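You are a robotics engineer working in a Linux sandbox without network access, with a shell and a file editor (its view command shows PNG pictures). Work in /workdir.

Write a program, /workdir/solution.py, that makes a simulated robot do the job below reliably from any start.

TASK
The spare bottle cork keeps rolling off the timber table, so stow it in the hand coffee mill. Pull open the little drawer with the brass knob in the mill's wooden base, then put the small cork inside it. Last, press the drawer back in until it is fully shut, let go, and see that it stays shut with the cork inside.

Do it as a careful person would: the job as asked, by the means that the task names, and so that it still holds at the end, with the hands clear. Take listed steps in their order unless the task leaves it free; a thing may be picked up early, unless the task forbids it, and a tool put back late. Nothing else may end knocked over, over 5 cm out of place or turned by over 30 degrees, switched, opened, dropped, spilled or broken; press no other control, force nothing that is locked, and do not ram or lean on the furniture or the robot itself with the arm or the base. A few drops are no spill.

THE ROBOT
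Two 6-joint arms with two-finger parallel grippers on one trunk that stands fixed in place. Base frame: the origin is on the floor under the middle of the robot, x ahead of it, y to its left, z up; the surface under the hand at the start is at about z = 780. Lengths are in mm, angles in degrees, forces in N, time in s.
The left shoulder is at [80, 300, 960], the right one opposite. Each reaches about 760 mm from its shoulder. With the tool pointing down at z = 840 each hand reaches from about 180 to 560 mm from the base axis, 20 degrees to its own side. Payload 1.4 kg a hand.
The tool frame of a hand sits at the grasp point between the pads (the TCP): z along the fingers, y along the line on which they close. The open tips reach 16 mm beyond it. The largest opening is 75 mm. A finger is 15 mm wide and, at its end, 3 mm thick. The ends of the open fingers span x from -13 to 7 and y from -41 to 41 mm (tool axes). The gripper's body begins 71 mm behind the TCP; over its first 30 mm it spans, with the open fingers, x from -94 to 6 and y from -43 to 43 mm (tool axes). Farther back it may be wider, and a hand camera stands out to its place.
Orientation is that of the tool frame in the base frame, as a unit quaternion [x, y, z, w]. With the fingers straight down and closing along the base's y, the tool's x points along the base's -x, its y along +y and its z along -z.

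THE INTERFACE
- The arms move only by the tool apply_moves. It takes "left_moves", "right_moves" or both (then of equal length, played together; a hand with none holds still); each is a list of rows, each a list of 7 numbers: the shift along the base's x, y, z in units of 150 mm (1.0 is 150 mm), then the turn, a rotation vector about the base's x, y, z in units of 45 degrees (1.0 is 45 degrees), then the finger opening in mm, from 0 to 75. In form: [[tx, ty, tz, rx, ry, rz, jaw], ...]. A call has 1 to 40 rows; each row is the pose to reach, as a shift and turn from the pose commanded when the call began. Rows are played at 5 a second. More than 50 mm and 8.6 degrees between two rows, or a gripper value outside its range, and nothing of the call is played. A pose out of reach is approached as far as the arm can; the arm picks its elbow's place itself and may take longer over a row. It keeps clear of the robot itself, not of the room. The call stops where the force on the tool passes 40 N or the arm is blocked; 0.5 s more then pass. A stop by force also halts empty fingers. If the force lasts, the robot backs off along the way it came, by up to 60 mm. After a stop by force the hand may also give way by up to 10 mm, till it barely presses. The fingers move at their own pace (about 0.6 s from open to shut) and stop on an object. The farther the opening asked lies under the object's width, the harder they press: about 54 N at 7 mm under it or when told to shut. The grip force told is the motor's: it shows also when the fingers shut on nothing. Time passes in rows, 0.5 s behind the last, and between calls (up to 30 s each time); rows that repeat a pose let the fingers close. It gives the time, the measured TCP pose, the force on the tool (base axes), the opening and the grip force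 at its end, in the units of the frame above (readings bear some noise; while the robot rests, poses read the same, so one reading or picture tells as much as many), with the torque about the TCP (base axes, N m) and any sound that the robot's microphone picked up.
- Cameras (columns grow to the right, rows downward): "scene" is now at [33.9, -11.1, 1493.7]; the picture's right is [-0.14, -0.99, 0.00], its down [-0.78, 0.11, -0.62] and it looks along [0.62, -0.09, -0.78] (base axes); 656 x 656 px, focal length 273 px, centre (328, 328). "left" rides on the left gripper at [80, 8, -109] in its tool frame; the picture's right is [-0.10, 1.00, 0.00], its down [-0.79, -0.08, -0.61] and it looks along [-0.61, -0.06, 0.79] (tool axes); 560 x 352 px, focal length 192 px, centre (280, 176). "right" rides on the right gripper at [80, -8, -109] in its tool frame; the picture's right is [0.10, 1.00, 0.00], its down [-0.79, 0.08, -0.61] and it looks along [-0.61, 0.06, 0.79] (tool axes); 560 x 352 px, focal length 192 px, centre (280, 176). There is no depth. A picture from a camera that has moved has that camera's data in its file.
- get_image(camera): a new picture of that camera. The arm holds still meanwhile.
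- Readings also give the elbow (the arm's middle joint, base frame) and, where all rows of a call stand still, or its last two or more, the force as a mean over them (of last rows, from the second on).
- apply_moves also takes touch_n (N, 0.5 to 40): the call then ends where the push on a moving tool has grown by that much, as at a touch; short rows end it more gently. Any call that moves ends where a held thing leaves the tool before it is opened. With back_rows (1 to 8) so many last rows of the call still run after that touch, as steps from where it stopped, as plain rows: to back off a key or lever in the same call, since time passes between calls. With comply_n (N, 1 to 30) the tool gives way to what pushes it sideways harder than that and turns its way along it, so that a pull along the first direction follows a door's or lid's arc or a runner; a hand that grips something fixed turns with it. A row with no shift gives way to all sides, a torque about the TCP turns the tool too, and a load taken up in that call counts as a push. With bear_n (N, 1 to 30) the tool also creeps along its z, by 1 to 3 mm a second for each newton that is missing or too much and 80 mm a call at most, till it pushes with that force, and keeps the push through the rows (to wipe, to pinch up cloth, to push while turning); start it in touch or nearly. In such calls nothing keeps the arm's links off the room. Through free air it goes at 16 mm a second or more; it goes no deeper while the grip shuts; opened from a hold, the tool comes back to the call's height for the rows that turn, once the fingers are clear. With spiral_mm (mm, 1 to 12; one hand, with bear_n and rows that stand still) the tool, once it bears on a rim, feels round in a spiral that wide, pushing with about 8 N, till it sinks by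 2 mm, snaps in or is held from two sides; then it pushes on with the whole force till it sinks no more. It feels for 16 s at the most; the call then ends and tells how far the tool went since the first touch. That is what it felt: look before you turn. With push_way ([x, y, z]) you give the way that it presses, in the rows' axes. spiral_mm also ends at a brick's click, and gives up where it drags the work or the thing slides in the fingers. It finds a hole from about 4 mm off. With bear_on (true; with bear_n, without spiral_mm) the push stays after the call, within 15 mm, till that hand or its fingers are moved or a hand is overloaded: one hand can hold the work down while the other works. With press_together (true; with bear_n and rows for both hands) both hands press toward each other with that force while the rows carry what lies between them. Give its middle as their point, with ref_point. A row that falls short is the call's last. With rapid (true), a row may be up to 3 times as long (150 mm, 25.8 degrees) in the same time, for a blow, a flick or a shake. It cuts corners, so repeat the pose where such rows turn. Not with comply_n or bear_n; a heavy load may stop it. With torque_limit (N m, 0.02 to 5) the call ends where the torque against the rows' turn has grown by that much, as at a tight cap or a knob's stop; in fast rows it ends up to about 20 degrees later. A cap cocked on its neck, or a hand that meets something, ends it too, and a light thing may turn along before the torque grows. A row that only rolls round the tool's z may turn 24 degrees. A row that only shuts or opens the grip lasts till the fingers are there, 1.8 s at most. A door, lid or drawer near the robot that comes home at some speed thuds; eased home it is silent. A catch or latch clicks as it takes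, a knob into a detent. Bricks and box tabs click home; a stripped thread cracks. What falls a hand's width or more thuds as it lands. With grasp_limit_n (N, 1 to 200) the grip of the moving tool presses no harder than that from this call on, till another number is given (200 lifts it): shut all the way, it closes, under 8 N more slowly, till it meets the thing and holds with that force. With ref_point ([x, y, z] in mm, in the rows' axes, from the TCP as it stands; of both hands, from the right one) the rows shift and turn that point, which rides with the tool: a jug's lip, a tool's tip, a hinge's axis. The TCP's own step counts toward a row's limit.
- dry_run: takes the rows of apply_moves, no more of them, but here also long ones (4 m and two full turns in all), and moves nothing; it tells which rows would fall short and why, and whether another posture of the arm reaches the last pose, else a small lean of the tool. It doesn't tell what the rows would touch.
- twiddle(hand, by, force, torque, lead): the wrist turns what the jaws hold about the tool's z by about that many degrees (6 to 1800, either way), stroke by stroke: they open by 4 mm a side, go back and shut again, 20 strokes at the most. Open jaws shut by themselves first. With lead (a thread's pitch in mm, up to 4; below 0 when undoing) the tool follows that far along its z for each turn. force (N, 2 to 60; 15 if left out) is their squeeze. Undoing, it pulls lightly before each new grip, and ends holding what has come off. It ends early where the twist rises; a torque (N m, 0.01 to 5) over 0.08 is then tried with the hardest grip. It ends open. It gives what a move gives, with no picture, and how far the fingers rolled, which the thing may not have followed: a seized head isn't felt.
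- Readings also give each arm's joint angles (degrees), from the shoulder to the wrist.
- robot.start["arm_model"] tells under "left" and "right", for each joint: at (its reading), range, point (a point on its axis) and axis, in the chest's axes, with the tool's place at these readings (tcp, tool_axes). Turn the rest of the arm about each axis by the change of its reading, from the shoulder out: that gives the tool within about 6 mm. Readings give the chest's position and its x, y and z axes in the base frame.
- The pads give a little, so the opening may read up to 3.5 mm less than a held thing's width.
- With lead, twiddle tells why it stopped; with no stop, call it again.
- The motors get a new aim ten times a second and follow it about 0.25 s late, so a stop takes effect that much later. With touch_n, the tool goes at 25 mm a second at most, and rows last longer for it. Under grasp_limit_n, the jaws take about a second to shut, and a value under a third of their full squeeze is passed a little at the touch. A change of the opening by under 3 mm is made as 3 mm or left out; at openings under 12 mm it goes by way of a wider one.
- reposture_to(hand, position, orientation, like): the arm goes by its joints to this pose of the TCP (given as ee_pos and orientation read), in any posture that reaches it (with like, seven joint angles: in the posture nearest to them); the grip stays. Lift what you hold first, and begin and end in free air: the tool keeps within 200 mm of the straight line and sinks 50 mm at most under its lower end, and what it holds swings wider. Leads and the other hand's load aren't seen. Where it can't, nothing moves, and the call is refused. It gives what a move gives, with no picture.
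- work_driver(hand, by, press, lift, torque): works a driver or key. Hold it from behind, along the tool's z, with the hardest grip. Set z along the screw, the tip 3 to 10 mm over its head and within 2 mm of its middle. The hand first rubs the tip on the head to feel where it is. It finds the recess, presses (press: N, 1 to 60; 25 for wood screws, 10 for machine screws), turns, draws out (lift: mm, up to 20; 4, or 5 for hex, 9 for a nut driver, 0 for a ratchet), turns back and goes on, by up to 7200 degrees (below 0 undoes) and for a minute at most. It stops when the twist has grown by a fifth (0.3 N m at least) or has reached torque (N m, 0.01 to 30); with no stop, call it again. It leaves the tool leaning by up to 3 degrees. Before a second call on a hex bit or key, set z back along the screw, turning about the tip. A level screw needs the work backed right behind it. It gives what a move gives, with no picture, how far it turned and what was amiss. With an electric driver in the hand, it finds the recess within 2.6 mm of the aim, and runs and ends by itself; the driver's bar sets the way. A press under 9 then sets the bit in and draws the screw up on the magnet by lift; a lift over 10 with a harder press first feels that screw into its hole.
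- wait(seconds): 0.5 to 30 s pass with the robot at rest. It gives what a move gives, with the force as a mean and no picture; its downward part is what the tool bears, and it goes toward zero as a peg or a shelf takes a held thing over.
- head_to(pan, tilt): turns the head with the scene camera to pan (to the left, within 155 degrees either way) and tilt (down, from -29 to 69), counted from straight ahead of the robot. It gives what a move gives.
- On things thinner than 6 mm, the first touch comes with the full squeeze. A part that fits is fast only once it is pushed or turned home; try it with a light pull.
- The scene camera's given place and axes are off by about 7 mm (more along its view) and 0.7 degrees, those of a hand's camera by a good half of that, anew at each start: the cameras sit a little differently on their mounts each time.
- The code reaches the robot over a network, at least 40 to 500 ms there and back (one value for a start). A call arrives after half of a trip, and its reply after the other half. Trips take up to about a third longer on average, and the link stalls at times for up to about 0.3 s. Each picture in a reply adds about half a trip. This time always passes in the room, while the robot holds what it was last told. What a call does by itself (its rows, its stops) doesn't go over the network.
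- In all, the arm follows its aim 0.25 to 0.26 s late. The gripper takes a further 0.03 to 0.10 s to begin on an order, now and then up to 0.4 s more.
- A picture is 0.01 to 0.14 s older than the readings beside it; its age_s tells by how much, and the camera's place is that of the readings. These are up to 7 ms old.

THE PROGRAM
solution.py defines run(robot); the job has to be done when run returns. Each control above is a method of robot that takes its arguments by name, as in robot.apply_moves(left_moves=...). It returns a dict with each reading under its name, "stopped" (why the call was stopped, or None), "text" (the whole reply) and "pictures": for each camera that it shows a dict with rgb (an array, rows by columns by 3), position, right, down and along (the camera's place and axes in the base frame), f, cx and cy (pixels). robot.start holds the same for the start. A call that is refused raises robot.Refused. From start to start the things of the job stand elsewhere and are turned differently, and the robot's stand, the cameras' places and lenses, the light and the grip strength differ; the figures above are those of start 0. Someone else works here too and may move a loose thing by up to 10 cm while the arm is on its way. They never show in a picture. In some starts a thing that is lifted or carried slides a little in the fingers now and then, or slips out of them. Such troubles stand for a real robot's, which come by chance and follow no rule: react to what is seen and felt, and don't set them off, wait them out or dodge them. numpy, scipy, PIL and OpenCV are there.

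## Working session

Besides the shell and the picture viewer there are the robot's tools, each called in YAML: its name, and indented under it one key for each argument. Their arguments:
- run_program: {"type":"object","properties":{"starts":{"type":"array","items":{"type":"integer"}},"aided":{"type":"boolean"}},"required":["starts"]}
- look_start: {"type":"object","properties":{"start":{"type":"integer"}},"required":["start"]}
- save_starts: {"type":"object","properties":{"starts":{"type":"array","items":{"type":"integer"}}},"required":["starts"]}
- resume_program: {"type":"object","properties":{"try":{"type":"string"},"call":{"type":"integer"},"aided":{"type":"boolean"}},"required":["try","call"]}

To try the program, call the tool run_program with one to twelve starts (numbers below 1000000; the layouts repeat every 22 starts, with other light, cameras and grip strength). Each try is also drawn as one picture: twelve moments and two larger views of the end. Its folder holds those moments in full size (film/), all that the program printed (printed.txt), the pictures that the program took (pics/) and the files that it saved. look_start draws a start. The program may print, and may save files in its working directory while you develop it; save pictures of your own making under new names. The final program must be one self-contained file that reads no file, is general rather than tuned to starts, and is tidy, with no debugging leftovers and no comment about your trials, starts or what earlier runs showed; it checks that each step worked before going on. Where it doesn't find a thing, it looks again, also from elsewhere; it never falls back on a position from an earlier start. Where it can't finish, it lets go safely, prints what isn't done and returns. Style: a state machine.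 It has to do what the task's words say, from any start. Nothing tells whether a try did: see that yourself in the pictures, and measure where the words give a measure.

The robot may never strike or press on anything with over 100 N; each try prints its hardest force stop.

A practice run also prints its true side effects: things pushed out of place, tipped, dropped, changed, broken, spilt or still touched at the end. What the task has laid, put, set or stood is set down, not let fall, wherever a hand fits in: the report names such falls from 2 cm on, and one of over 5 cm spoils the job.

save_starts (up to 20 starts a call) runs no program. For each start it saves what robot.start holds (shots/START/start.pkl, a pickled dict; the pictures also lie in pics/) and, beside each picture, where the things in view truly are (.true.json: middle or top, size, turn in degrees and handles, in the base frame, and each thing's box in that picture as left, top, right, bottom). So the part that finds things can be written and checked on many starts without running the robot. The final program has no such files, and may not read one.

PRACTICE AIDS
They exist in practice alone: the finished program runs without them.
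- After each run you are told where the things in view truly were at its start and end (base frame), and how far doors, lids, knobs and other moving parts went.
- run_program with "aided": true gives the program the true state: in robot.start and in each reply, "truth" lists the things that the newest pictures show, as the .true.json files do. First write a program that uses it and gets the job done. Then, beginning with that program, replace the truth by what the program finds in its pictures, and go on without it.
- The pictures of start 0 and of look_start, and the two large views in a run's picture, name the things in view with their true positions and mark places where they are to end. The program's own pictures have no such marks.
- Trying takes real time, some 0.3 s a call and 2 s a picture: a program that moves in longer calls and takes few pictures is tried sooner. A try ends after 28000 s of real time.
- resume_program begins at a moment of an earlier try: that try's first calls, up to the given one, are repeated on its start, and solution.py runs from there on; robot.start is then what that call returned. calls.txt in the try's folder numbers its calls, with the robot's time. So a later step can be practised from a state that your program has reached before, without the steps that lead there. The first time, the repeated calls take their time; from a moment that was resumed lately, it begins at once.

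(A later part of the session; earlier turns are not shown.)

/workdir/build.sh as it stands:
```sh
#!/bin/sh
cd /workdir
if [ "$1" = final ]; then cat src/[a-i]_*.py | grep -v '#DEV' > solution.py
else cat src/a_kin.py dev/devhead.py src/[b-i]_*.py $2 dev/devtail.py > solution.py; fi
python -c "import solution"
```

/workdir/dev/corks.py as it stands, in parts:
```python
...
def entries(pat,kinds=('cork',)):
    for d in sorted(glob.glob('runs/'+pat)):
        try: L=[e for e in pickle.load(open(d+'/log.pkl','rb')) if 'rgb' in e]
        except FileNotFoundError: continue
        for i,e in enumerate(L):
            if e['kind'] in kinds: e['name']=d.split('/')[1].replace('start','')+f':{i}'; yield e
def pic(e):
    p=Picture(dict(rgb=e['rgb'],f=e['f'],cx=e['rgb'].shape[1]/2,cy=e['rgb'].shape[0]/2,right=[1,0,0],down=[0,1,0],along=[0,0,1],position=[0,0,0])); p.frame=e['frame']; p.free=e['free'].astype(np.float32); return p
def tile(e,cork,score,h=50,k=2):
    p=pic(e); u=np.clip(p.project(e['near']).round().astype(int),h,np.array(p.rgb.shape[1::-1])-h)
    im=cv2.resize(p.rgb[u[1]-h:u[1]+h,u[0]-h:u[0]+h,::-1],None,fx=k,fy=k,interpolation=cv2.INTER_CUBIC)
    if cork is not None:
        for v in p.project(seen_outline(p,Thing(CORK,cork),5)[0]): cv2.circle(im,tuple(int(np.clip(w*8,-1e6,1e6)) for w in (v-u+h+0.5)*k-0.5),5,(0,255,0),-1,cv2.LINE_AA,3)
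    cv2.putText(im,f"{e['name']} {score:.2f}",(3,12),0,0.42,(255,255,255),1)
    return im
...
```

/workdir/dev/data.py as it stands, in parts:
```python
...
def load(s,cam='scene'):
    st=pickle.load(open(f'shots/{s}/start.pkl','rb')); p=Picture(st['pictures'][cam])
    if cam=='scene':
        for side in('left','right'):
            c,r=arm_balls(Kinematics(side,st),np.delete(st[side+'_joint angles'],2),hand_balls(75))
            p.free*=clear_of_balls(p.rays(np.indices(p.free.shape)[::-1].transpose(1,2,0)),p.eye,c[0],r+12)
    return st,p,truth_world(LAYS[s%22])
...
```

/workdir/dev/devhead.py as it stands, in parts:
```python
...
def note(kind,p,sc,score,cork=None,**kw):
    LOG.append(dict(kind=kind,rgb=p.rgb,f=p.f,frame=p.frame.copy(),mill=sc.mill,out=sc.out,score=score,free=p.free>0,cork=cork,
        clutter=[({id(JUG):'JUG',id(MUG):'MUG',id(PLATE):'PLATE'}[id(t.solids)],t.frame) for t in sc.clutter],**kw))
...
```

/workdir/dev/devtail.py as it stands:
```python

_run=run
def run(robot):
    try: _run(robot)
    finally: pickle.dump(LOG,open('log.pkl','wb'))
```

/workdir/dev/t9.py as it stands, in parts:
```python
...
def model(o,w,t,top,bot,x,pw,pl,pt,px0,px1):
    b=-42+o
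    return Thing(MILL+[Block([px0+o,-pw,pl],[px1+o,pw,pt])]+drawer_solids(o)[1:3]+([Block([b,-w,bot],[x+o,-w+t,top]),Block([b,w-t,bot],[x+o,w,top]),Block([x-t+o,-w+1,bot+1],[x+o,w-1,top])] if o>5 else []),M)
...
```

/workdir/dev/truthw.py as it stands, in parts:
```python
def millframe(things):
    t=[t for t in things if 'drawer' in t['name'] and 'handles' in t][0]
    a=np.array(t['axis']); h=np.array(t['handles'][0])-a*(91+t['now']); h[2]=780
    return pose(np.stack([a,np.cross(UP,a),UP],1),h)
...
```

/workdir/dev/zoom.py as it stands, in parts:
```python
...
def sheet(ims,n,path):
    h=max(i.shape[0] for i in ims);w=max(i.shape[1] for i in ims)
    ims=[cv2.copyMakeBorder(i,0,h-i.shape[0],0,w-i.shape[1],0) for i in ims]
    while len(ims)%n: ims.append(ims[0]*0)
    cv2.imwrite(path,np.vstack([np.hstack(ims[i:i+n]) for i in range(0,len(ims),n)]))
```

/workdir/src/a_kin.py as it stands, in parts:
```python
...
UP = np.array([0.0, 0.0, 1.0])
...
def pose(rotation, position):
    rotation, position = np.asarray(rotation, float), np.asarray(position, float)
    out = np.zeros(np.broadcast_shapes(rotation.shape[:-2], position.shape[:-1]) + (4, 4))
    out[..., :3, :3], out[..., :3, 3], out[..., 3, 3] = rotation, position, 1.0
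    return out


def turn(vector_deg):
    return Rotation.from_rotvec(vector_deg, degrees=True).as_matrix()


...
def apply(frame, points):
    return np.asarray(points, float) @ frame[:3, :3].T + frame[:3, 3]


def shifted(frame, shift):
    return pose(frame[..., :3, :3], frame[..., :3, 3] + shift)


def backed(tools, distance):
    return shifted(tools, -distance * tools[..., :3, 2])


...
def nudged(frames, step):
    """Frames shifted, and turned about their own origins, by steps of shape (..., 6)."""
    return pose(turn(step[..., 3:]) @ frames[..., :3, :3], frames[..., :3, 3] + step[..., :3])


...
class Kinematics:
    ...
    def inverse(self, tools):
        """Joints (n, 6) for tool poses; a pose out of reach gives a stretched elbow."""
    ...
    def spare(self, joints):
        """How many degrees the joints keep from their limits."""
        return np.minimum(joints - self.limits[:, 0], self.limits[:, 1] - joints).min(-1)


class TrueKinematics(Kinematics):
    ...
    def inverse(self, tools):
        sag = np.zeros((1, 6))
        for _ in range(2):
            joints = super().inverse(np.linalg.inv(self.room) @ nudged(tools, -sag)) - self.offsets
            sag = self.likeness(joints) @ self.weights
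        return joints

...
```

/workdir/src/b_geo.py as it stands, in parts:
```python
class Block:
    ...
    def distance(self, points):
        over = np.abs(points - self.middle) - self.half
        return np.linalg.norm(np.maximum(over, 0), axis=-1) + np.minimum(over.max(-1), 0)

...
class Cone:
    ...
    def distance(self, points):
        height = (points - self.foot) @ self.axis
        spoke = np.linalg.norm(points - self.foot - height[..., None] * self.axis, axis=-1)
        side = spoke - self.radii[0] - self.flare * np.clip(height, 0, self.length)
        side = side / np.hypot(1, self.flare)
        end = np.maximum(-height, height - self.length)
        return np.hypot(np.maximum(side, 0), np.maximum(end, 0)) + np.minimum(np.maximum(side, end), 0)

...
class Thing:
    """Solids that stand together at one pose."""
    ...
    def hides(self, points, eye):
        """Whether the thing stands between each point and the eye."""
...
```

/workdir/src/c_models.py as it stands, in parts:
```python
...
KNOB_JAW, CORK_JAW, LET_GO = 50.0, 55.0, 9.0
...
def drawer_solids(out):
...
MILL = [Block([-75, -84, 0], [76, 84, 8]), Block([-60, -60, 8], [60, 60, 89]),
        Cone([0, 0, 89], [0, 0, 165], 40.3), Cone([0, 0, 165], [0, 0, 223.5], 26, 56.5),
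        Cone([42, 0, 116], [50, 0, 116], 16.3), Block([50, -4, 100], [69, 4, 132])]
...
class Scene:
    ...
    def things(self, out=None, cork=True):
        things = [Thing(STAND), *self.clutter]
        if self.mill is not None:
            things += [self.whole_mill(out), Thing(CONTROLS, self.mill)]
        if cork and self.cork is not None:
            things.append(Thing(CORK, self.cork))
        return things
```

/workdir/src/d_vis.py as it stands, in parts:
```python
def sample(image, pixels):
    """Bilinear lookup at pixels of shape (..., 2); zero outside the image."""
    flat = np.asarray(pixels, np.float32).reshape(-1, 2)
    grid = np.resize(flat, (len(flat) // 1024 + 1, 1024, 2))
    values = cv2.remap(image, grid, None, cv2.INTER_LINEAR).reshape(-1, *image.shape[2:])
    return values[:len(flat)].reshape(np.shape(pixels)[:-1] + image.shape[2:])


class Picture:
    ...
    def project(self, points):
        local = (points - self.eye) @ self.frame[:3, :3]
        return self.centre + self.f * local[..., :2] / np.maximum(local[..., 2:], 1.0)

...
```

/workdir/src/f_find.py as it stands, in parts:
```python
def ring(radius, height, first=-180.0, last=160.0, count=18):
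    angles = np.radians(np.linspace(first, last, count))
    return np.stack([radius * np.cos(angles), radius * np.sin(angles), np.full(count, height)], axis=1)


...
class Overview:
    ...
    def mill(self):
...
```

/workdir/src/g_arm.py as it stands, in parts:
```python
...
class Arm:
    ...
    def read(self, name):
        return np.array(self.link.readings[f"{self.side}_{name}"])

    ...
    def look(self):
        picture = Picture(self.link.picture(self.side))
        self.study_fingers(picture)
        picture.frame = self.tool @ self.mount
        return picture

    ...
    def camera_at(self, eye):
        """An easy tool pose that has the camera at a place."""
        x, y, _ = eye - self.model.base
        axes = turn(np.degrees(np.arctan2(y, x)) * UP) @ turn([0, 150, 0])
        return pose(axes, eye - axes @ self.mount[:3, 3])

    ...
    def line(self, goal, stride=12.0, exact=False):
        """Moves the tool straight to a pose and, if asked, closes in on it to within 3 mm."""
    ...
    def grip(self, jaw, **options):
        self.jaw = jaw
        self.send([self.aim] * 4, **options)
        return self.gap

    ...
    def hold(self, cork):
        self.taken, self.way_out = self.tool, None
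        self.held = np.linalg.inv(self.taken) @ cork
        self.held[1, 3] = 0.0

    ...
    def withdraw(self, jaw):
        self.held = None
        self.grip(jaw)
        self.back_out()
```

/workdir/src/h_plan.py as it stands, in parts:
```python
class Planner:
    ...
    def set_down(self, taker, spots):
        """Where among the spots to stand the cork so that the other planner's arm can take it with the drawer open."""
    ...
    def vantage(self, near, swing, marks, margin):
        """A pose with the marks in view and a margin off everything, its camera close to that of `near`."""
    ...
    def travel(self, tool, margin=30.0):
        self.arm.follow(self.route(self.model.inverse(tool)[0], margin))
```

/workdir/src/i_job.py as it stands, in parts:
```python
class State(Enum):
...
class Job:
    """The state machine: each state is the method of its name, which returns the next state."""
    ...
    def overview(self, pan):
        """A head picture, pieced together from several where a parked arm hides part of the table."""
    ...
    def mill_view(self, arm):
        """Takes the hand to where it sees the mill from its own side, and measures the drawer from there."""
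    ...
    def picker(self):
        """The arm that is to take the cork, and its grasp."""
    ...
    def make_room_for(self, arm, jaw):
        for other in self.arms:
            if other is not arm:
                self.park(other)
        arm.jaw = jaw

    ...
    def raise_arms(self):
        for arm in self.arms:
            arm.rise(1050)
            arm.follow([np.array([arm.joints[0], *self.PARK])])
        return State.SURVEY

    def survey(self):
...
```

View /workdir/dev/m1.png

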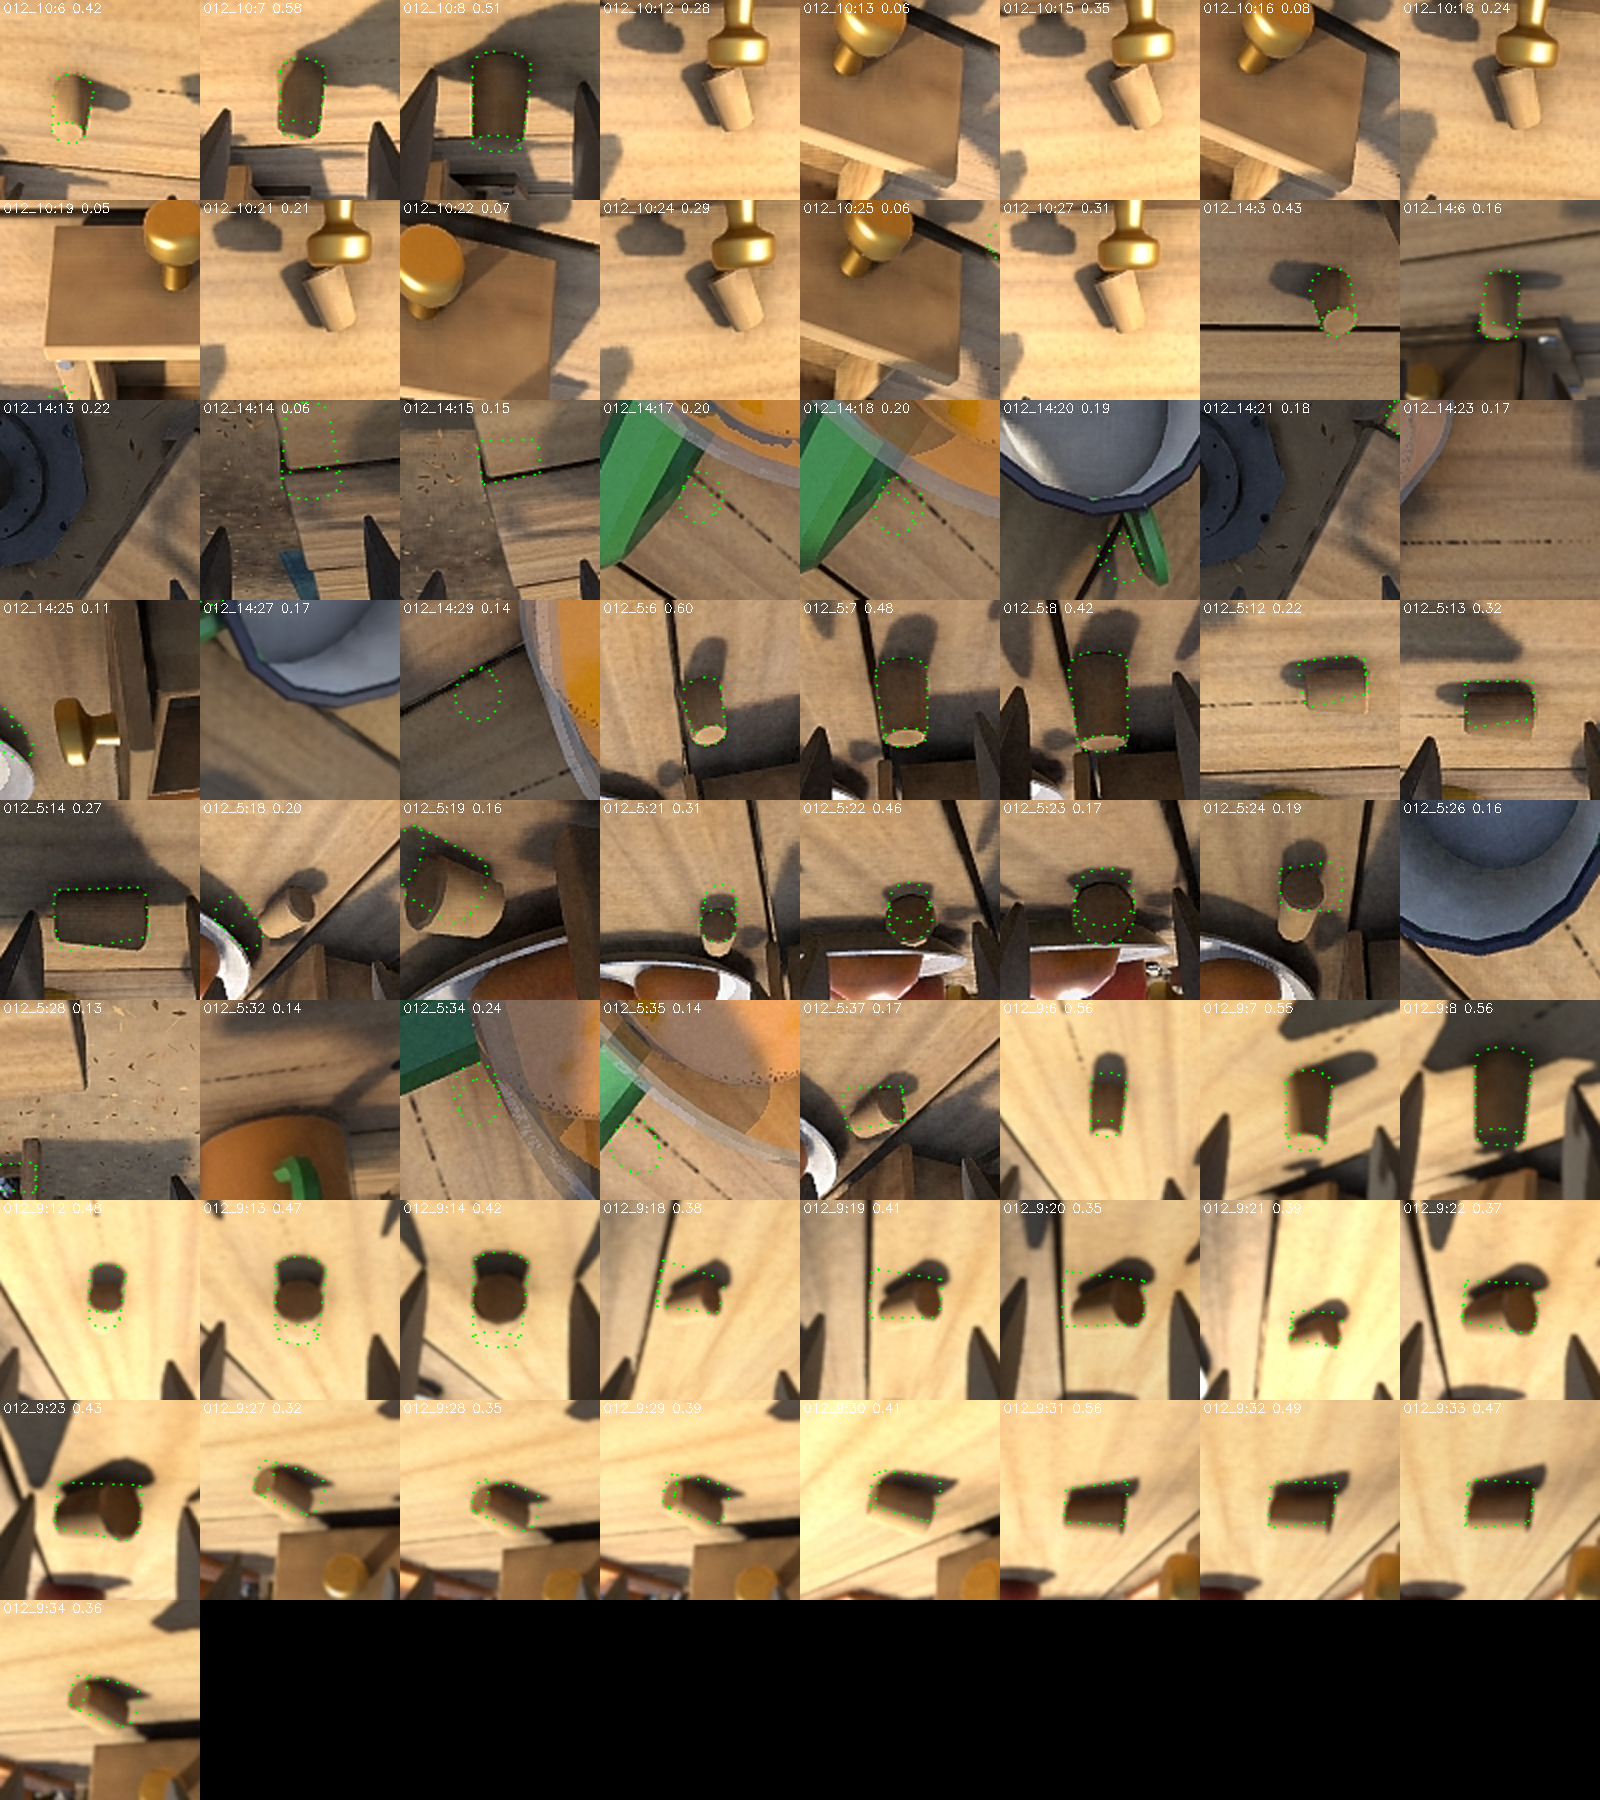

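```bash
cd /workdir && python - <<'E'
import pickle
L=[e for e in pickle.load(open('runs/012_start9/log.pkl','rb')) if e['kind']=='cork']
t=L[-1]['truth']; print(type(t)); print(str(t)[:700])
E
cat dev/truthw.py | head -30; cat dev/data.py | head -40
```

```text
<class 'list'>
[{'name': 'coffee mill drawer', 'centre': [630.0, 35.0, 818.0], 'handles': [[630.0, -26.0, 828.0]], 'moves': 'slides', 'axis': [0.0, -1.0, 0.0], 'now': 85.0, 'shut_open': [0.0, 85.0]}, {'name': 'cork', 'centre': [656.0, -60.0, 789.0], 'size': [22.0, 21.0, 30.0], 'yaw': -177.0, 'tilt': 94, 'foot_top_z': [775.0, 804.0]}, {'name': 'coffee mill drawer', 'top': [630.0, 57.0, 798.0], 'size': [84.0, 90.0], 'yaw': 0.0}, {'name': 'orange half', 'centre': [708.0, -251.0, 804.0], 'size': [72.0, 72.0, 38.0], 'yaw': 0.0, 'tilt': 0, 'foot_top_z': [785.0, 823.0]}, {'name': 'coffee mill grind screw', 'centre': [630.0, 97.0, 896.0], 'handles': [[630.0, 89.0, 896.0]], 'moves': 'turns', 'axis': [0.0, 1.0, 0.0]

def millframe(things):
    t=[t for t in things if 'drawer' in t['name'] and 'handles' in t][0]
    a=np.array(t['axis']); h=np.array(t['handles'][0])-a*(91+t['now']); h[2]=780
    return pose(np.stack([a,np.cross(UP,a),UP],1),h)
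def truth_world(things):
    W=[]; cork=None
    for t in things:
        if 'centre' not in t: continue
        c=np.array([*t['centre'][:2],780.]); R=turn([0,0,t.get('yaw',0)])
        if t['name']=='juice jug': R=R@turn([0,0,180]); W.append(Thing(JUG,pose(R,c-25*R[:,0])))
        if t['name']=='enamel mug': W.append(Thing(MUG,pose(R,c-18*R[:,0])))
        if t['name']=='enamel plate': W.append(Thing(PLATE,pose(R,c)))
        if t['name']=='cork': cork=np.array(t['centre'])
    return millframe(things),W,cork
import os,json
exec(open('dev/show.py').read().split("if __name__")[0])
exec(open('dev/truthw.py').read())
LAYS=pickle.load(open('dev/layouts.pkl','rb'))
STARTS=sorted(int(x) for x in os.listdir('shots'))
def load(s,cam='scene'):
    st=pickle.load(open(f'shots/{s}/start.pkl','rb')); p=Picture(st['pictures'][cam])
    if cam=='scene':
        for side in('left','right'):
            c,r=arm_balls(Kinematics(side,st),np.delete(st[side+'_joint angles'],2),hand_balls(75))
            p.free*=clear_of_balls(p.rays(np.indices(p.free.shape)[::-1].transpose(1,2,0)),p.eye,c[0],r+12)
    return st,p,truth_world(LAYS[s%22])
def handcorks():
    R=[]
    for d in sorted(glob.glob('runs/00[56]_*/log.pkl')):
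        s=int(d.split('start')[1].split('/')[0]); c=truth_world(LAYS[s%22])[2]
        for e in pickle.load(open(d,'rb')):
            if e['cam']=='scene': continue
            p=Picture(e['pic']); u=p.project(c)
            if (20<u).all() and (u<[540,330]).all() and np.linalg.norm(p.eye-c)<330 and any(t['name']=='cork' for t in e['truth']): R.append((s,e,p,c))
    return R
def clear_of_balls(rays, eye, centres, radii):
    """Whether each ray from the eye passes all the balls."""
    ways = centres - eye
    limits = np.sqrt(np.maximum((ways ** 2).sum(1) - radii ** 2, 0))
    return (rays.astype(np.float32) @ ways.T.astype(np.float32) < limits.astype(np.float32)).all(-1)
```

```bash
cd /workdir && (cat dev/truthw.py; cat <<'E'

def run(robot):
    job=Job(robot); sc=job.scene; link=job.link
    job.raise_arms()
    while job.survey() is State.SURVEY: pass
    T=sc.mill@np.linalg.inv(millframe(link.truth))
    rng=np.random.default_rng(int(sc.mill[0,3]*100))
    def true_cork():
        for t in link.truth:
            if t['name']=='cork':
                sc.cork=pose(turn([0,90*(45<t['tilt']<135),0]),apply(T,t['centre'])); return True
        return False
    def snap(arm):
        p=arm.look()
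        if true_cork(): note('cork',p,sc,0,None,near=sc.cork[:3,3],radius=130,truth=link.truth)
    true_cork()
    for n in range(6):
        try:
            merit,arm,grasp=job.picker(); plan=job.plan[arm]
            job.make_room_for(arm,CORK_JAW)
            if not arm.model.knows_room: job.mill_view(arm)
            marks=sc.cork[:3,3]+np.vstack([0*UP,ring(30,0)])
            plan.travel(plan.vantage(arm.camera_at(sc.cork[:3,3]+[*rng.normal(0,60,2),190]),60,marks,30)); snap(arm)
            plan.travel(plan.vantage(backed(grasp,75),25,marks,35)); snap(arm)
            if merit<-25: break
            plan.travel(backed(grasp,35),20); snap(arm)
            arm.jaw=70 if merit>10 else 55
            arm.line(grasp,8,True); snap(arm)
            if n==5: break
            if arm.grip(0)<10: arm.grip(60); arm.line(backed(grasp,60)); break
            arm.hold(sc.cork); sc.cork=None; arm.line(shifted(arm.tool,35*UP))
            places=job.bare_table; places=places[np.min([t.distance(places) for t in sc.things()],axis=0)>62]
            m,tool=plan.set_down(plan,places[rng.permutation(len(places))[:4]])
            tool=nudged(tool,np.array([0,0,55,*(tool[:3,1]*rng.choice([-1,1])*10+np.cross(UP,tool[:3,1])*rng.choice([-1,1])*30)]))
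            if arm.model.spare(arm.model.inverse(tool))[0]<1: tool=shifted(arm.tool,30*UP)
            plan.travel(tool,22); arm.withdraw(55)
            ov=job.overview(next(job.pans))
            if not true_cork(): break
            note('scene',ov.picture,sc,0,sc.cork,truth=link.truth,near=sc.cork[:3,3])
        except Setback as e:
            print(f'x: {e}'); break
E
) > dev/x3.py; ./build.sh dev dev/x3.py
```

```text
(no output)
```

run_program:
  starts: [31,46,35,39,42,41,29,43]
  aided: true

```text
start 31: the program ran to its end; ended at 171 s after 84 calls; force stops 0; side effects: spare cork was dropped, not set down; cork was let fall 5 cm into its place; picture: runs/013_start31/film.png
truly, at the start (base frame, mm): coffee mill drawer middle [630.0, 120.0, 818.0], slid to 0.0 (shut 0.0, open 85.0); cork middle [510.0, -73.0, 795.0], turned 131.0 degrees; coffee mill drawer top [630.0, 142.0, 798.0], turned 0.0 degrees; enamel mug middle [411.0, -252.0, 820.0], turned -126.0 degrees; juice jug middle [390.0, 128.0, 865.0], turned 90.0 degrees; enamel mug middle [526.0, -395.0, 820.0], turned -104.0 degrees; coffee mill grind screw middle [630.0, 97.0, 896.0], turned to -0.0 degrees (shut 0.0, open 120.0); orange half middle [708.0, -327.0, 804.0], turned 0.0 degrees; orange half middle [708.0, -251.0, 804.0], turned 0.0 degrees; enamel plate middle [730.0, -289.0, 789.0], turned 0.0 degrees; coffee mill crank middle [709.0, 150.0, 957.0], turned to -0.0 degrees (shut 0.0, open 360.0); orange half middle [774.0, -289.0, 804.0], turned 0.0 degrees
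truly, at the end (base frame, mm): coffee mill drawer middle [630.0, 120.0, 818.0], slid to 0.0 (shut 0.0, open 85.0); cork middle [367.0, -101.0, 789.0], turned -56.0 degrees; enamel mug middle [411.0, -252.0, 820.0], turned -126.0 degrees; juice jug middle [390.0, 128.0, 865.0], turned 90.0 degrees; coffee mill grind screw middle [630.0, 97.0, 896.0], turned to -0.0 degrees (shut 0.0, open 120.0); enamel mug middle [526.0, -395.0, 820.0], turned -104.0 degrees; orange half middle [708.0, -251.0, 804.0], turned 0.0 degrees; orange half middle [708.0, -327.0, 804.0], turned 0.0 degrees; enamel plate middle [730.0, -289.0, 789.0], turned 0.0 degrees; coffee mill crank middle [709.0, 150.0, 957.0], turned to -0.0 degrees (shut 0.0, open 360.0); orange half middle [774.0, -289.0, 804.0], turned 0.0 degrees
truly, parts that move: coffee mill drawer slides from 0 (shut) to 85 (open) mm: 0 at the start, 0 to 0 on the way, 0 at the end; coffee mill grind screw turns from 0 (shut) to 120 (open) degrees: -0 at the start, -0 to -0 on the way, -0 at the end; coffee mill crank turns from 0 (shut) to 360 (open) degrees: -0 at the start, -0 to -0 on the way, -0 at the end; citrus press ram slides from 0 (shut) to 60 (open) mm: -0 at the start, -0 to -0 on the way, -0 at the end

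start 46: the program ran to its end; ended at 184 s after 76 calls; force stops 0; side effects: spare cork is still touched; picture: runs/013_start46/film.png
truly, at the start (base frame, mm): coffee mill drawer middle [580.0, 220.0, 818.0], slid to 0.0 (shut 0.0, open 85.0); cork middle [439.0, 74.0, 795.0], turned -66.0 degrees; juice jug middle [340.0, 228.0, 865.0], turned 83.0 degrees; enamel mug middle [476.0, -287.0, 820.0], turned -104.0 degrees; enamel mug middle [361.0, -144.0, 820.0], turned -126.0 degrees; coffee mill grind screw middle [580.0, 197.0, 896.0], turned to -0.0 degrees (shut 0.0, open 120.0); coffee mill crank middle [659.0, 250.0, 957.0], turned to -0.0 degrees (shut 0.0, open 360.0); orange half middle [658.0, -219.0, 804.0], turned 0.0 degrees; orange half middle [658.0, -143.0, 804.0], turned 0.0 degrees; enamel plate middle [680.0, -181.0, 789.0], turned 0.0 degrees; orange half middle [724.0, -181.0, 804.0], turned 0.0 degrees
truly, at the end (base frame, mm): coffee mill drawer middle [580.0, 220.0, 818.0], slid to 0.0 (shut 0.0, open 85.0); cork middle [586.0, -116.0, 791.0], turned -89.0 degrees; orange half middle [660.0, -144.0, 804.0], turned -1.0 degrees; enamel plate middle [681.0, -182.0, 789.0], turned -1.0 degrees; orange half middle [659.0, -220.0, 804.0], turned -1.0 degrees; orange half middle [725.0, -182.0, 804.0], turned -1.0 degrees; enamel mug middle [476.0, -287.0, 820.0], turned -104.0 degrees; enamel mug middle [361.0, -144.0, 820.0], turned -126.0 degrees; coffee mill grind screw middle [580.0, 197.0, 896.0], turned to -0.0 degrees (shut 0.0, open 120.0); enamel mug middle [915.0, -36.0, 820.0], turned -20.0 degrees; juice jug middle [340.0, 228.0, 865.0], turned 83.0 degrees; coffee mill crank middle [659.0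, 250.0, 957.0], turned to -0.0 degrees (shut 0.0, open 360.0); enamel mug middle [1026.0, -139.0, 820.0], turned 2.0 degrees
truly, parts that move: coffee mill drawer slides from 0 (shut) to 85 (open) mm: 0 at the start, 0 to 0 on the way, 0 at the end; coffee mill grind screw turns from 0 (shut) to 120 (open) degrees: -0 at the start, -0 to -0 on the way, -0 at the end; coffee mill crank turns from 0 (shut) to 360 (open) degrees: -0 at the start, -0 to -0 on the way, -0 at the end; citrus press ram slides from 0 (shut) to 60 (open) mm: -0 at the start, -0 to -0 on the way, -0 at the end
x: the right arm was held back

start 35: the program ran to its end; ended at 124 s after 53 calls; force stops 0; side effects: spare cork was dropped, not set down; cork was let fall 5 cm into its place; picture: runs/013_start35/film.png
truly, at the start (base frame, mm): coffee mill drawer middle [630.0, 220.0, 818.0], slid to 0.0 (shut 0.0, open 85.0); cork middle [418.0, -53.0, 795.0], turned 108.0 degrees; coffee mill drawer top [630.0, 242.0, 798.0], turned 0.0 degrees; enamel mug middle [526.0, -295.0, 820.0], turned -104.0 degrees; juice jug middle [390.0, 228.0, 865.0], turned 90.0 degrees; enamel mug middle [411.0, -152.0, 820.0], turned -126.0 degrees; coffee mill grind screw middle [630.0, 197.0, 896.0], turned to -0.0 degrees (shut 0.0, open 120.0); orange half middle [708.0, -227.0, 804.0], turned 0.0 degrees; orange half middle [708.0, -151.0, 804.0], turned 0.0 degrees; enamel plate middle [730.0, -189.0, 789.0], turned 0.0 degrees; coffee mill crank middle [709.0, 250.0, 957.0], turned to -0.0 degrees (shut 0.0, open 360.0); orange half middle [774.0, -189.0, 804.0], turned 0.0 degrees
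truly, at the end (base frame, mm): coffee mill drawer middle [630.0, 220.0, 818.0], slid to 0.0 (shut 0.0, open 85.0); cork middle [562.0, -7.0, 789.0], turned 14.0 degrees; enamel mug middle [411.0, -152.0, 820.0], turned -126.0 degrees; orange half middle [708.0, -151.0, 804.0], turned 0.0 degrees; coffee mill grind screw middle [630.0, 197.0, 896.0], turned to -0.0 degrees (shut 0.0, open 120.0); enamel plate middle [730.0, -189.0, 789.0], turned 0.0 degrees; enamel mug middle [526.0, -295.0, 820.0], turned -104.0 degrees; orange half middle [708.0, -227.0, 804.0], turned 0.0 degrees; juice jug middle [390.0, 228.0, 865.0], turned 90.0 degrees; orange half middle [774.0, -189.0, 804.0], turned 0.0 degrees; coffee mill crank middle [709.0, 250.0, 957.0], turned to -0.0 degrees (shut 0.0, open 360.0); enamel mug middle [965.0, -36.0, 820.0], turned -20.0 degrees
truly, parts that move: coffee mill drawer slides from 0 (shut) to 85 (open) mm: 0 at the start, 0 to 0 on the way, 0 at the end; coffee mill grind screw turns from 0 (shut) to 120 (open) degrees: -0 at the start, -0 to -0 on the way, -0 at the end; coffee mill crank turns from 0 (shut) to 360 (open) degrees: -0 at the start, -0 to -0 on the way, -0 at the end; citrus press ram slides from 0 (shut) to 60 (open) mm: -0 at the start, -0 to -0 on the way, -0 at the end

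start 39: the program ran to its end; ended at 235 s after 100 calls; force stops 0; side effects: spare cork was dropped, not set down; cork was let fall 6 cm into its place; picture: runs/013_start39/film.png
truly, at the start (base frame, mm): coffee mill drawer middle [630.0, 220.0, 818.0], slid to 0.0 (shut 0.0, open 85.0); cork middle [531.0, 62.0, 795.0], turned -16.0 degrees; coffee mill drawer top [630.0, 242.0, 798.0], turned 0.0 degrees; enamel mug middle [526.0, -297.0, 820.0], turned -104.0 degrees; juice jug middle [390.0, 228.0, 865.0], turned 90.0 degrees; enamel mug middle [411.0, -154.0, 820.0], turned -126.0 degrees; orange half middle [708.0, -229.0, 804.0], turned 0.0 degrees; coffee mill grind screw middle [630.0, 197.0, 896.0], turned to -0.0 degrees (shut 0.0, open 120.0); orange half middle [708.0, -153.0, 804.0], turned 0.0 degrees; enamel plate middle [730.0, -191.0, 789.0], turned 0.0 degrees; coffee mill crank middle [709.0, 250.0, 957.0], turned to -0.0 degrees (shut 0.0, open 360.0); orange half middle [774.0, -191.0, 804.0], turned 0.0 degrees
truly, at the end (base frame, mm): coffee mill drawer middle [630.0, 220.0, 818.0], slid to 0.0 (shut 0.0, open 85.0); cork middle [386.0, 100.0, 789.0], turned -81.0 degrees; coffee mill drawer top [630.0, 242.0, 798.0], turned 0.0 degrees; juice jug middle [390.0, 228.0, 865.0], turned 90.0 degrees; enamel mug middle [411.0, -154.0, 820.0], turned -126.0 degrees; coffee mill grind screw middle [630.0, 197.0, 896.0], turned to -0.0 degrees (shut 0.0, open 120.0); coffee mill crank middle [709.0, 250.0, 957.0], turned to -0.0 degrees (shut 0.0, open 360.0); enamel mug middle [526.0, -297.0, 820.0], turned -104.0 degrees; orange half middle [708.0, -153.0, 804.0], turned 0.0 degrees; enamel plate middle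 [730.0, -191.0, 789.0], turned 0.0 degrees
truly, parts that move: coffee mill drawer slides from 0 (shut) to 85 (open) mm: 0 at the start, 0 to 0 on the way, 0 at the end; coffee mill grind screw turns from 0 (shut) to 120 (open) degrees: -0 at the start, -0 to -0 on the way, -0 at the end; coffee mill crank turns from 0 (shut) to 360 (open) degrees: -0 at the start, -0 to -0 on the way, -0 at the end; citrus press ram slides from 0 (shut) to 60 (open) mm: -0 at the start, -0 to -0 on the way, -0 at the end

start 42: the program ran to its end; ended at 200 s after 75 calls; force stops 0; side effects: none; picture: runs/013_start42/film.png
truly, at the start (base frame, mm): coffee mill drawer middle [630.0, 220.0, 818.0], slid to 0.0 (shut 0.0, open 85.0); cork middle [553.0, 79.0, 795.0], turned 169.0 degrees; coffee mill drawer top [630.0, 242.0, 798.0], turned 0.0 degrees; juice jug middle [390.0, 228.0, 865.0], turned 90.0 degrees; enamel mug middle [526.0, -188.0, 820.0], turned -104.0 degrees; enamel mug middle [411.0, -45.0, 820.0], turned -126.0 degrees; coffee mill grind screw middle [630.0, 197.0, 896.0], turned to -0.0 degrees (shut 0.0, open 120.0); orange half middle [708.0, -120.0, 804.0], turned 0.0 degrees; coffee mill crank middle [709.0, 250.0, 957.0], turned to -0.0 degrees (shut 0.0, open 360.0); enamel plate middle [730.0, -82.0, 789.0], turned 0.0 degrees; orange half middle [708.0, -44.0, 804.0], turned 0.0 degrees; orange half middle [774.0, -82.0, 804.0], turned 0.0 degrees
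truly, at the end (base frame, mm): coffee mill drawer middle [630.0, 220.0, 818.0], slid to 0.0 (shut 0.0, open 85.0); cork middle [52.0, 212.0, 55.0], turned -107.0 degrees; enamel mug middle [411.0, -45.0, 820.0], turned -126.0 degrees; coffee mill grind screw middle [630.0, 197.0, 896.0], turned to -0.0 degrees (shut 0.0, open 120.0); juice jug middle [390.0, 228.0, 865.0], turned 90.0 degrees; coffee mill crank middle [709.0, 250.0, 957.0], turned to -0.0 degrees (shut 0.0, open 360.0); enamel mug middle [526.0, -188.0, 820.0], turned -104.0 degrees; orange half middle [708.0, -44.0, 804.0], turned 0.0 degrees; orange half middle [708.0, -120.0, 804.0], turned 0.0 degrees; enamel plate middle [730.0, -82.0, 789.0], turned 0.0 degrees; orange half middle [774.0, -82.0, 804.0], turned 0.0 degrees
truly, parts that move: coffee mill drawer slides from 0 (shut) to 85 (open) mm: 0 at the start, 0 to 0 on the way, 0 at the end; coffee mill grind screw turns from 0 (shut) to 120 (open) degrees: -0 at the start, -0 to -0 on the way, -0 at the end; coffee mill crank turns from 0 (shut) to 360 (open) degrees: -0 at the start, -0 to -0 on the way, -0 at the end; citrus press ram slides from 0 (shut) to 60 (open) mm: -0 at the start, -0 to -0 on the way, -0 at the end
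x: the right hand has no place to look from

start 41: the program ran to its end; ended at 127 s after 59 calls; force stops 0; side effects: cork was let fall 5 cm into its place; picture: runs/013_start41/film.png
truly, at the start (base frame, mm): coffee mill drawer middle [580.0, 270.0, 818.0], slid to 0.0 (shut 0.0, open 85.0); cork middle [530.0, 97.0, 795.0], turned -77.0 degrees; juice jug middle [340.0, 277.0, 865.0], turned 89.0 degrees; enamel mug middle [476.0, -235.0, 820.0], turned -104.0 degrees; coffee mill grind screw middle [580.0, 247.0, 896.0], turned to -0.0 degrees (shut 0.0, open 120.0); enamel mug middle [361.0, -92.0, 820.0], turned -126.0 degrees; coffee mill crank middle [659.0, 300.0, 957.0], turned to -0.0 degrees (shut 0.0, open 360.0); orange half middle [658.0, -167.0, 804.0], turned 0.0 degrees; enamel plate middle [680.0, -129.0, 789.0], turned 0.0 degrees; orange half middle [658.0, -91.0, 804.0], turned 0.0 degrees; orange half middle [724.0, -129.0, 804.0], turned 0.0 degrees
truly, at the end (base frame, mm): coffee mill drawer middle [580.0, 270.0, 818.0], slid to 0.0 (shut 0.0, open 85.0); cork middle [504.0, 74.0, 789.0], turned -15.0 degrees; enamel mug middle [476.0, -235.0, 820.0], turned -104.0 degrees
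truly, parts that move: coffee mill drawer slides from 0 (shut) to 85 (open) mm: 0 at the start, 0 to 0 on the way, 0 at the end; coffee mill grind screw turns from 0 (shut) to 120 (open) degrees: -0 at the start, -0 to -0 on the way, -0 at the end; coffee mill crank turns from 0 (shut) to 360 (open) degrees: -0 at the start, -0 to -0 on the way, -0 at the end; citrus press ram slides from 0 (shut) to 60 (open) mm: -0 at the start, -0 to -0 on the way, -0 at the end
x: the left hand has no place to look from

start 29: the program ran to its end; ended at 79 s after 27 calls; force stops 0; side effects: spare cork on the floor; picture: runs/013_start29/film.png
truly, at the start (base frame, mm): coffee mill drawer middle [630.0, 220.0, 818.0], slid to 0.0 (shut 0.0, open 85.0); cork middle [516.0, 137.0, 795.0], turned 3.0 degrees; coffee mill drawer top [630.0, 242.0, 798.0], turned 0.0 degrees; juice jug middle [390.0, 228.0, 865.0], turned 90.0 degrees; enamel mug middle [526.0, -191.0, 820.0], turned -104.0 degrees; enamel mug middle [411.0, -48.0, 820.0], turned -126.0 degrees; coffee mill grind screw middle [630.0, 197.0, 896.0], turned to -0.0 degrees (shut 0.0, open 120.0); orange half middle [708.0, -123.0, 804.0], turned 0.0 degrees; coffee mill crank middle [709.0, 250.0, 957.0], turned to -0.0 degrees (shut 0.0, open 360.0); enamel plate middle [730.0, -85.0, 789.0], turned 0.0 degrees; orange half middle [708.0, -47.0, 804.0], turned 0.0 degrees; orange half middle [774.0, -85.0, 804.0], turned 0.0 degrees
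truly, at the end (base frame, mm): coffee mill drawer middle [630.0, 220.0, 818.0], slid to 0.0 (shut 0.0, open 85.0); cork middle [-184.0, 456.0, 9.0], turned 63.0 degrees; enamel mug middle [411.0, -48.0, 820.0], turned -126.0 degrees; coffee mill grind screw middle [630.0, 197.0, 896.0], turned to -0.0 degrees (shut 0.0, open 120.0); juice jug middle [390.0, 228.0, 865.0], turned 90.0 degrees; enamel mug middle [526.0, -191.0, 820.0], turned -104.0 degrees; coffee mill crank middle [709.0, 250.0, 957.0], turned to -0.0 degrees (shut 0.0, open 360.0); orange half middle [708.0, -47.0, 804.0], turned 0.0 degrees; orange half middle [708.0, -123.0, 804.0], turned 0.0 degrees; enamel plate middle [730.0, -85.0, 789.0], turned 0.0 degrees; orange half middle [774.0, -85.0, 804.0], turned 0.0 degrees
truly, parts that move: coffee mill drawer slides from 0 (shut) to 85 (open) mm: 0 at the start, 0 to 0 on the way, 0 at the end; coffee mill grind screw turns from 0 (shut) to 120 (open) degrees: -0 at the start, -0 to -0 on the way, -0 at the end; coffee mill crank turns from 0 (shut) to 360 (open) degrees: -0 at the start, -0 to -0 on the way, -0 at the end; citrus press ram slides from 0 (shut) to 60 (open) mm: -0 at the start, -0 to -0 on the way, -0 at the end
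x: the right hand has no place to look from

start 43: the program ran to its end; ended at 226 s after 97 calls; force stops 0; side effects: spare cork was dropped, not set down; cork was let fall 5 cm into its place; picture: runs/013_start43/film.png
truly, at the start (base frame, mm): coffee mill drawer middle [630.0, 270.0, 818.0], slid to 0.0 (shut 0.0, open 85.0); cork middle [469.0, 131.0, 795.0], turned -136.0 degrees; enamel mug middle [526.0, -232.0, 820.0], turned -104.0 degrees; enamel mug middle [411.0, -89.0, 820.0], turned -126.0 degrees; juice jug middle [390.0, 278.0, 865.0], turned 90.0 degrees; orange half middle [708.0, -164.0, 804.0], turned 0.0 degrees; orange half middle [708.0, -88.0, 804.0], turned 0.0 degrees; enamel plate middle [730.0, -126.0, 789.0], turned 0.0 degrees; orange half middle [774.0, -126.0, 804.0], turned 0.0 degrees
truly, at the end (base frame, mm): coffee mill drawer middle [630.0, 270.0, 818.0], slid to 0.0 (shut 0.0, open 85.0); cork middle [525.0, 60.0, 789.0], turned -157.0 degrees; enamel mug middle [411.0, -89.0, 820.0], turned -126.0 degrees; coffee mill grind screw middle [630.0, 247.0, 896.0], turned to -0.0 degrees (shut 0.0, open 120.0); orange half middle [708.0, -88.0, 804.0], turned 0.0 degrees; juice jug middle [390.0, 278.0, 865.0], turned 90.0 degrees; enamel plate middle [730.0, -126.0, 789.0], turned 0.0 degrees; enamel mug middle [526.0, -232.0, 820.0], turned -104.0 degrees; orange half middle [708.0, -164.0, 804.0], turned 0.0 degrees; orange half middle [774.0, -126.0, 804.0], turned 0.0 degrees; coffee mill crank middle [709.0, 300.0, 957.0], turned to -0.0 degrees (shut 0.0, open 360.0); enamel mug middle [965.0, 14.0, 820.0], turned -20.0 degrees
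truly, parts that move: coffee mill drawer slides from 0 (shut) to 85 (open) mm: 0 at the start, 0 to 0 on the way, 0 at the end; coffee mill grind screw turns from 0 (shut) to 120 (open) degrees: -0 at the start, -0 to -0 on the way, -0 at the end; coffee mill crank turns from 0 (shut) to 360 (open) degrees: -0 at the start, -0 to -0 on the way, -0 at the end; citrus press ram slides from 0 (shut) to 60 (open) mm: -0 at the start, -0 to -0 on the way, -0 at the end
```

```bash
cd /workdir && cat > dev/mkset.py <<'E'
exec(open('dev/corks.py').read().rsplit("if __name__",1)[0])
exec(open('dev/truthw.py').read())
LAYS=pickle.load(open('dev/layouts.pkl','rb'))
D=[]
for e in list(entries('009*'))+list(entries('01[023]*')):
    s=int(e['name'].split('_')[1].split(':')[0]); i=int(e['name'].split(':')[1])
    T=e['mill']@np.linalg.inv(millframe(LAYS[s%22]))
    tr=e.get('truth') or (LAYS[s%22] if not (s==3 and i>6) else [dict(name='cork',centre=apply(np.linalg.inv(T),[467,118,795]),tilt=0,yaw=0)])
    t=[t for t in tr if t['name']=='cork']
    e['true']=apply(T,t[0]['centre']) if t else None
    e['tilt']=t[0]['tilt'] if t else None
    if t and t[0]['centre'][2]<700: continue
    if t:
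        p=pic(e); u=p.project(e['true'])
        e['shown']=sample(p.free,u)>0.5 and not Thing(MILL+drawer_solids(e['out']),e['mill']).hides(e['true'][None],p.eye)[0] and np.linalg.norm(e['true']-e['near'])<110
    else: e['shown']=False
    e.pop('truth',None); D.append(e)
pickle.dump(D,open('dev/corkset.pkl','wb'))
print(len(D),sum(e['shown'] for e in D),sum(e['shown'] and 45<e['tilt']<135 for e in D))
S=[e for e in D if e['name'].startswith('013') and e['tilt']>45][::2]
sheet([tile(e,None,0,40,2) for e in S[:60]],10,'dev/m1.png')
E
python dev/mkset.py
```

```text
237 215 105
```

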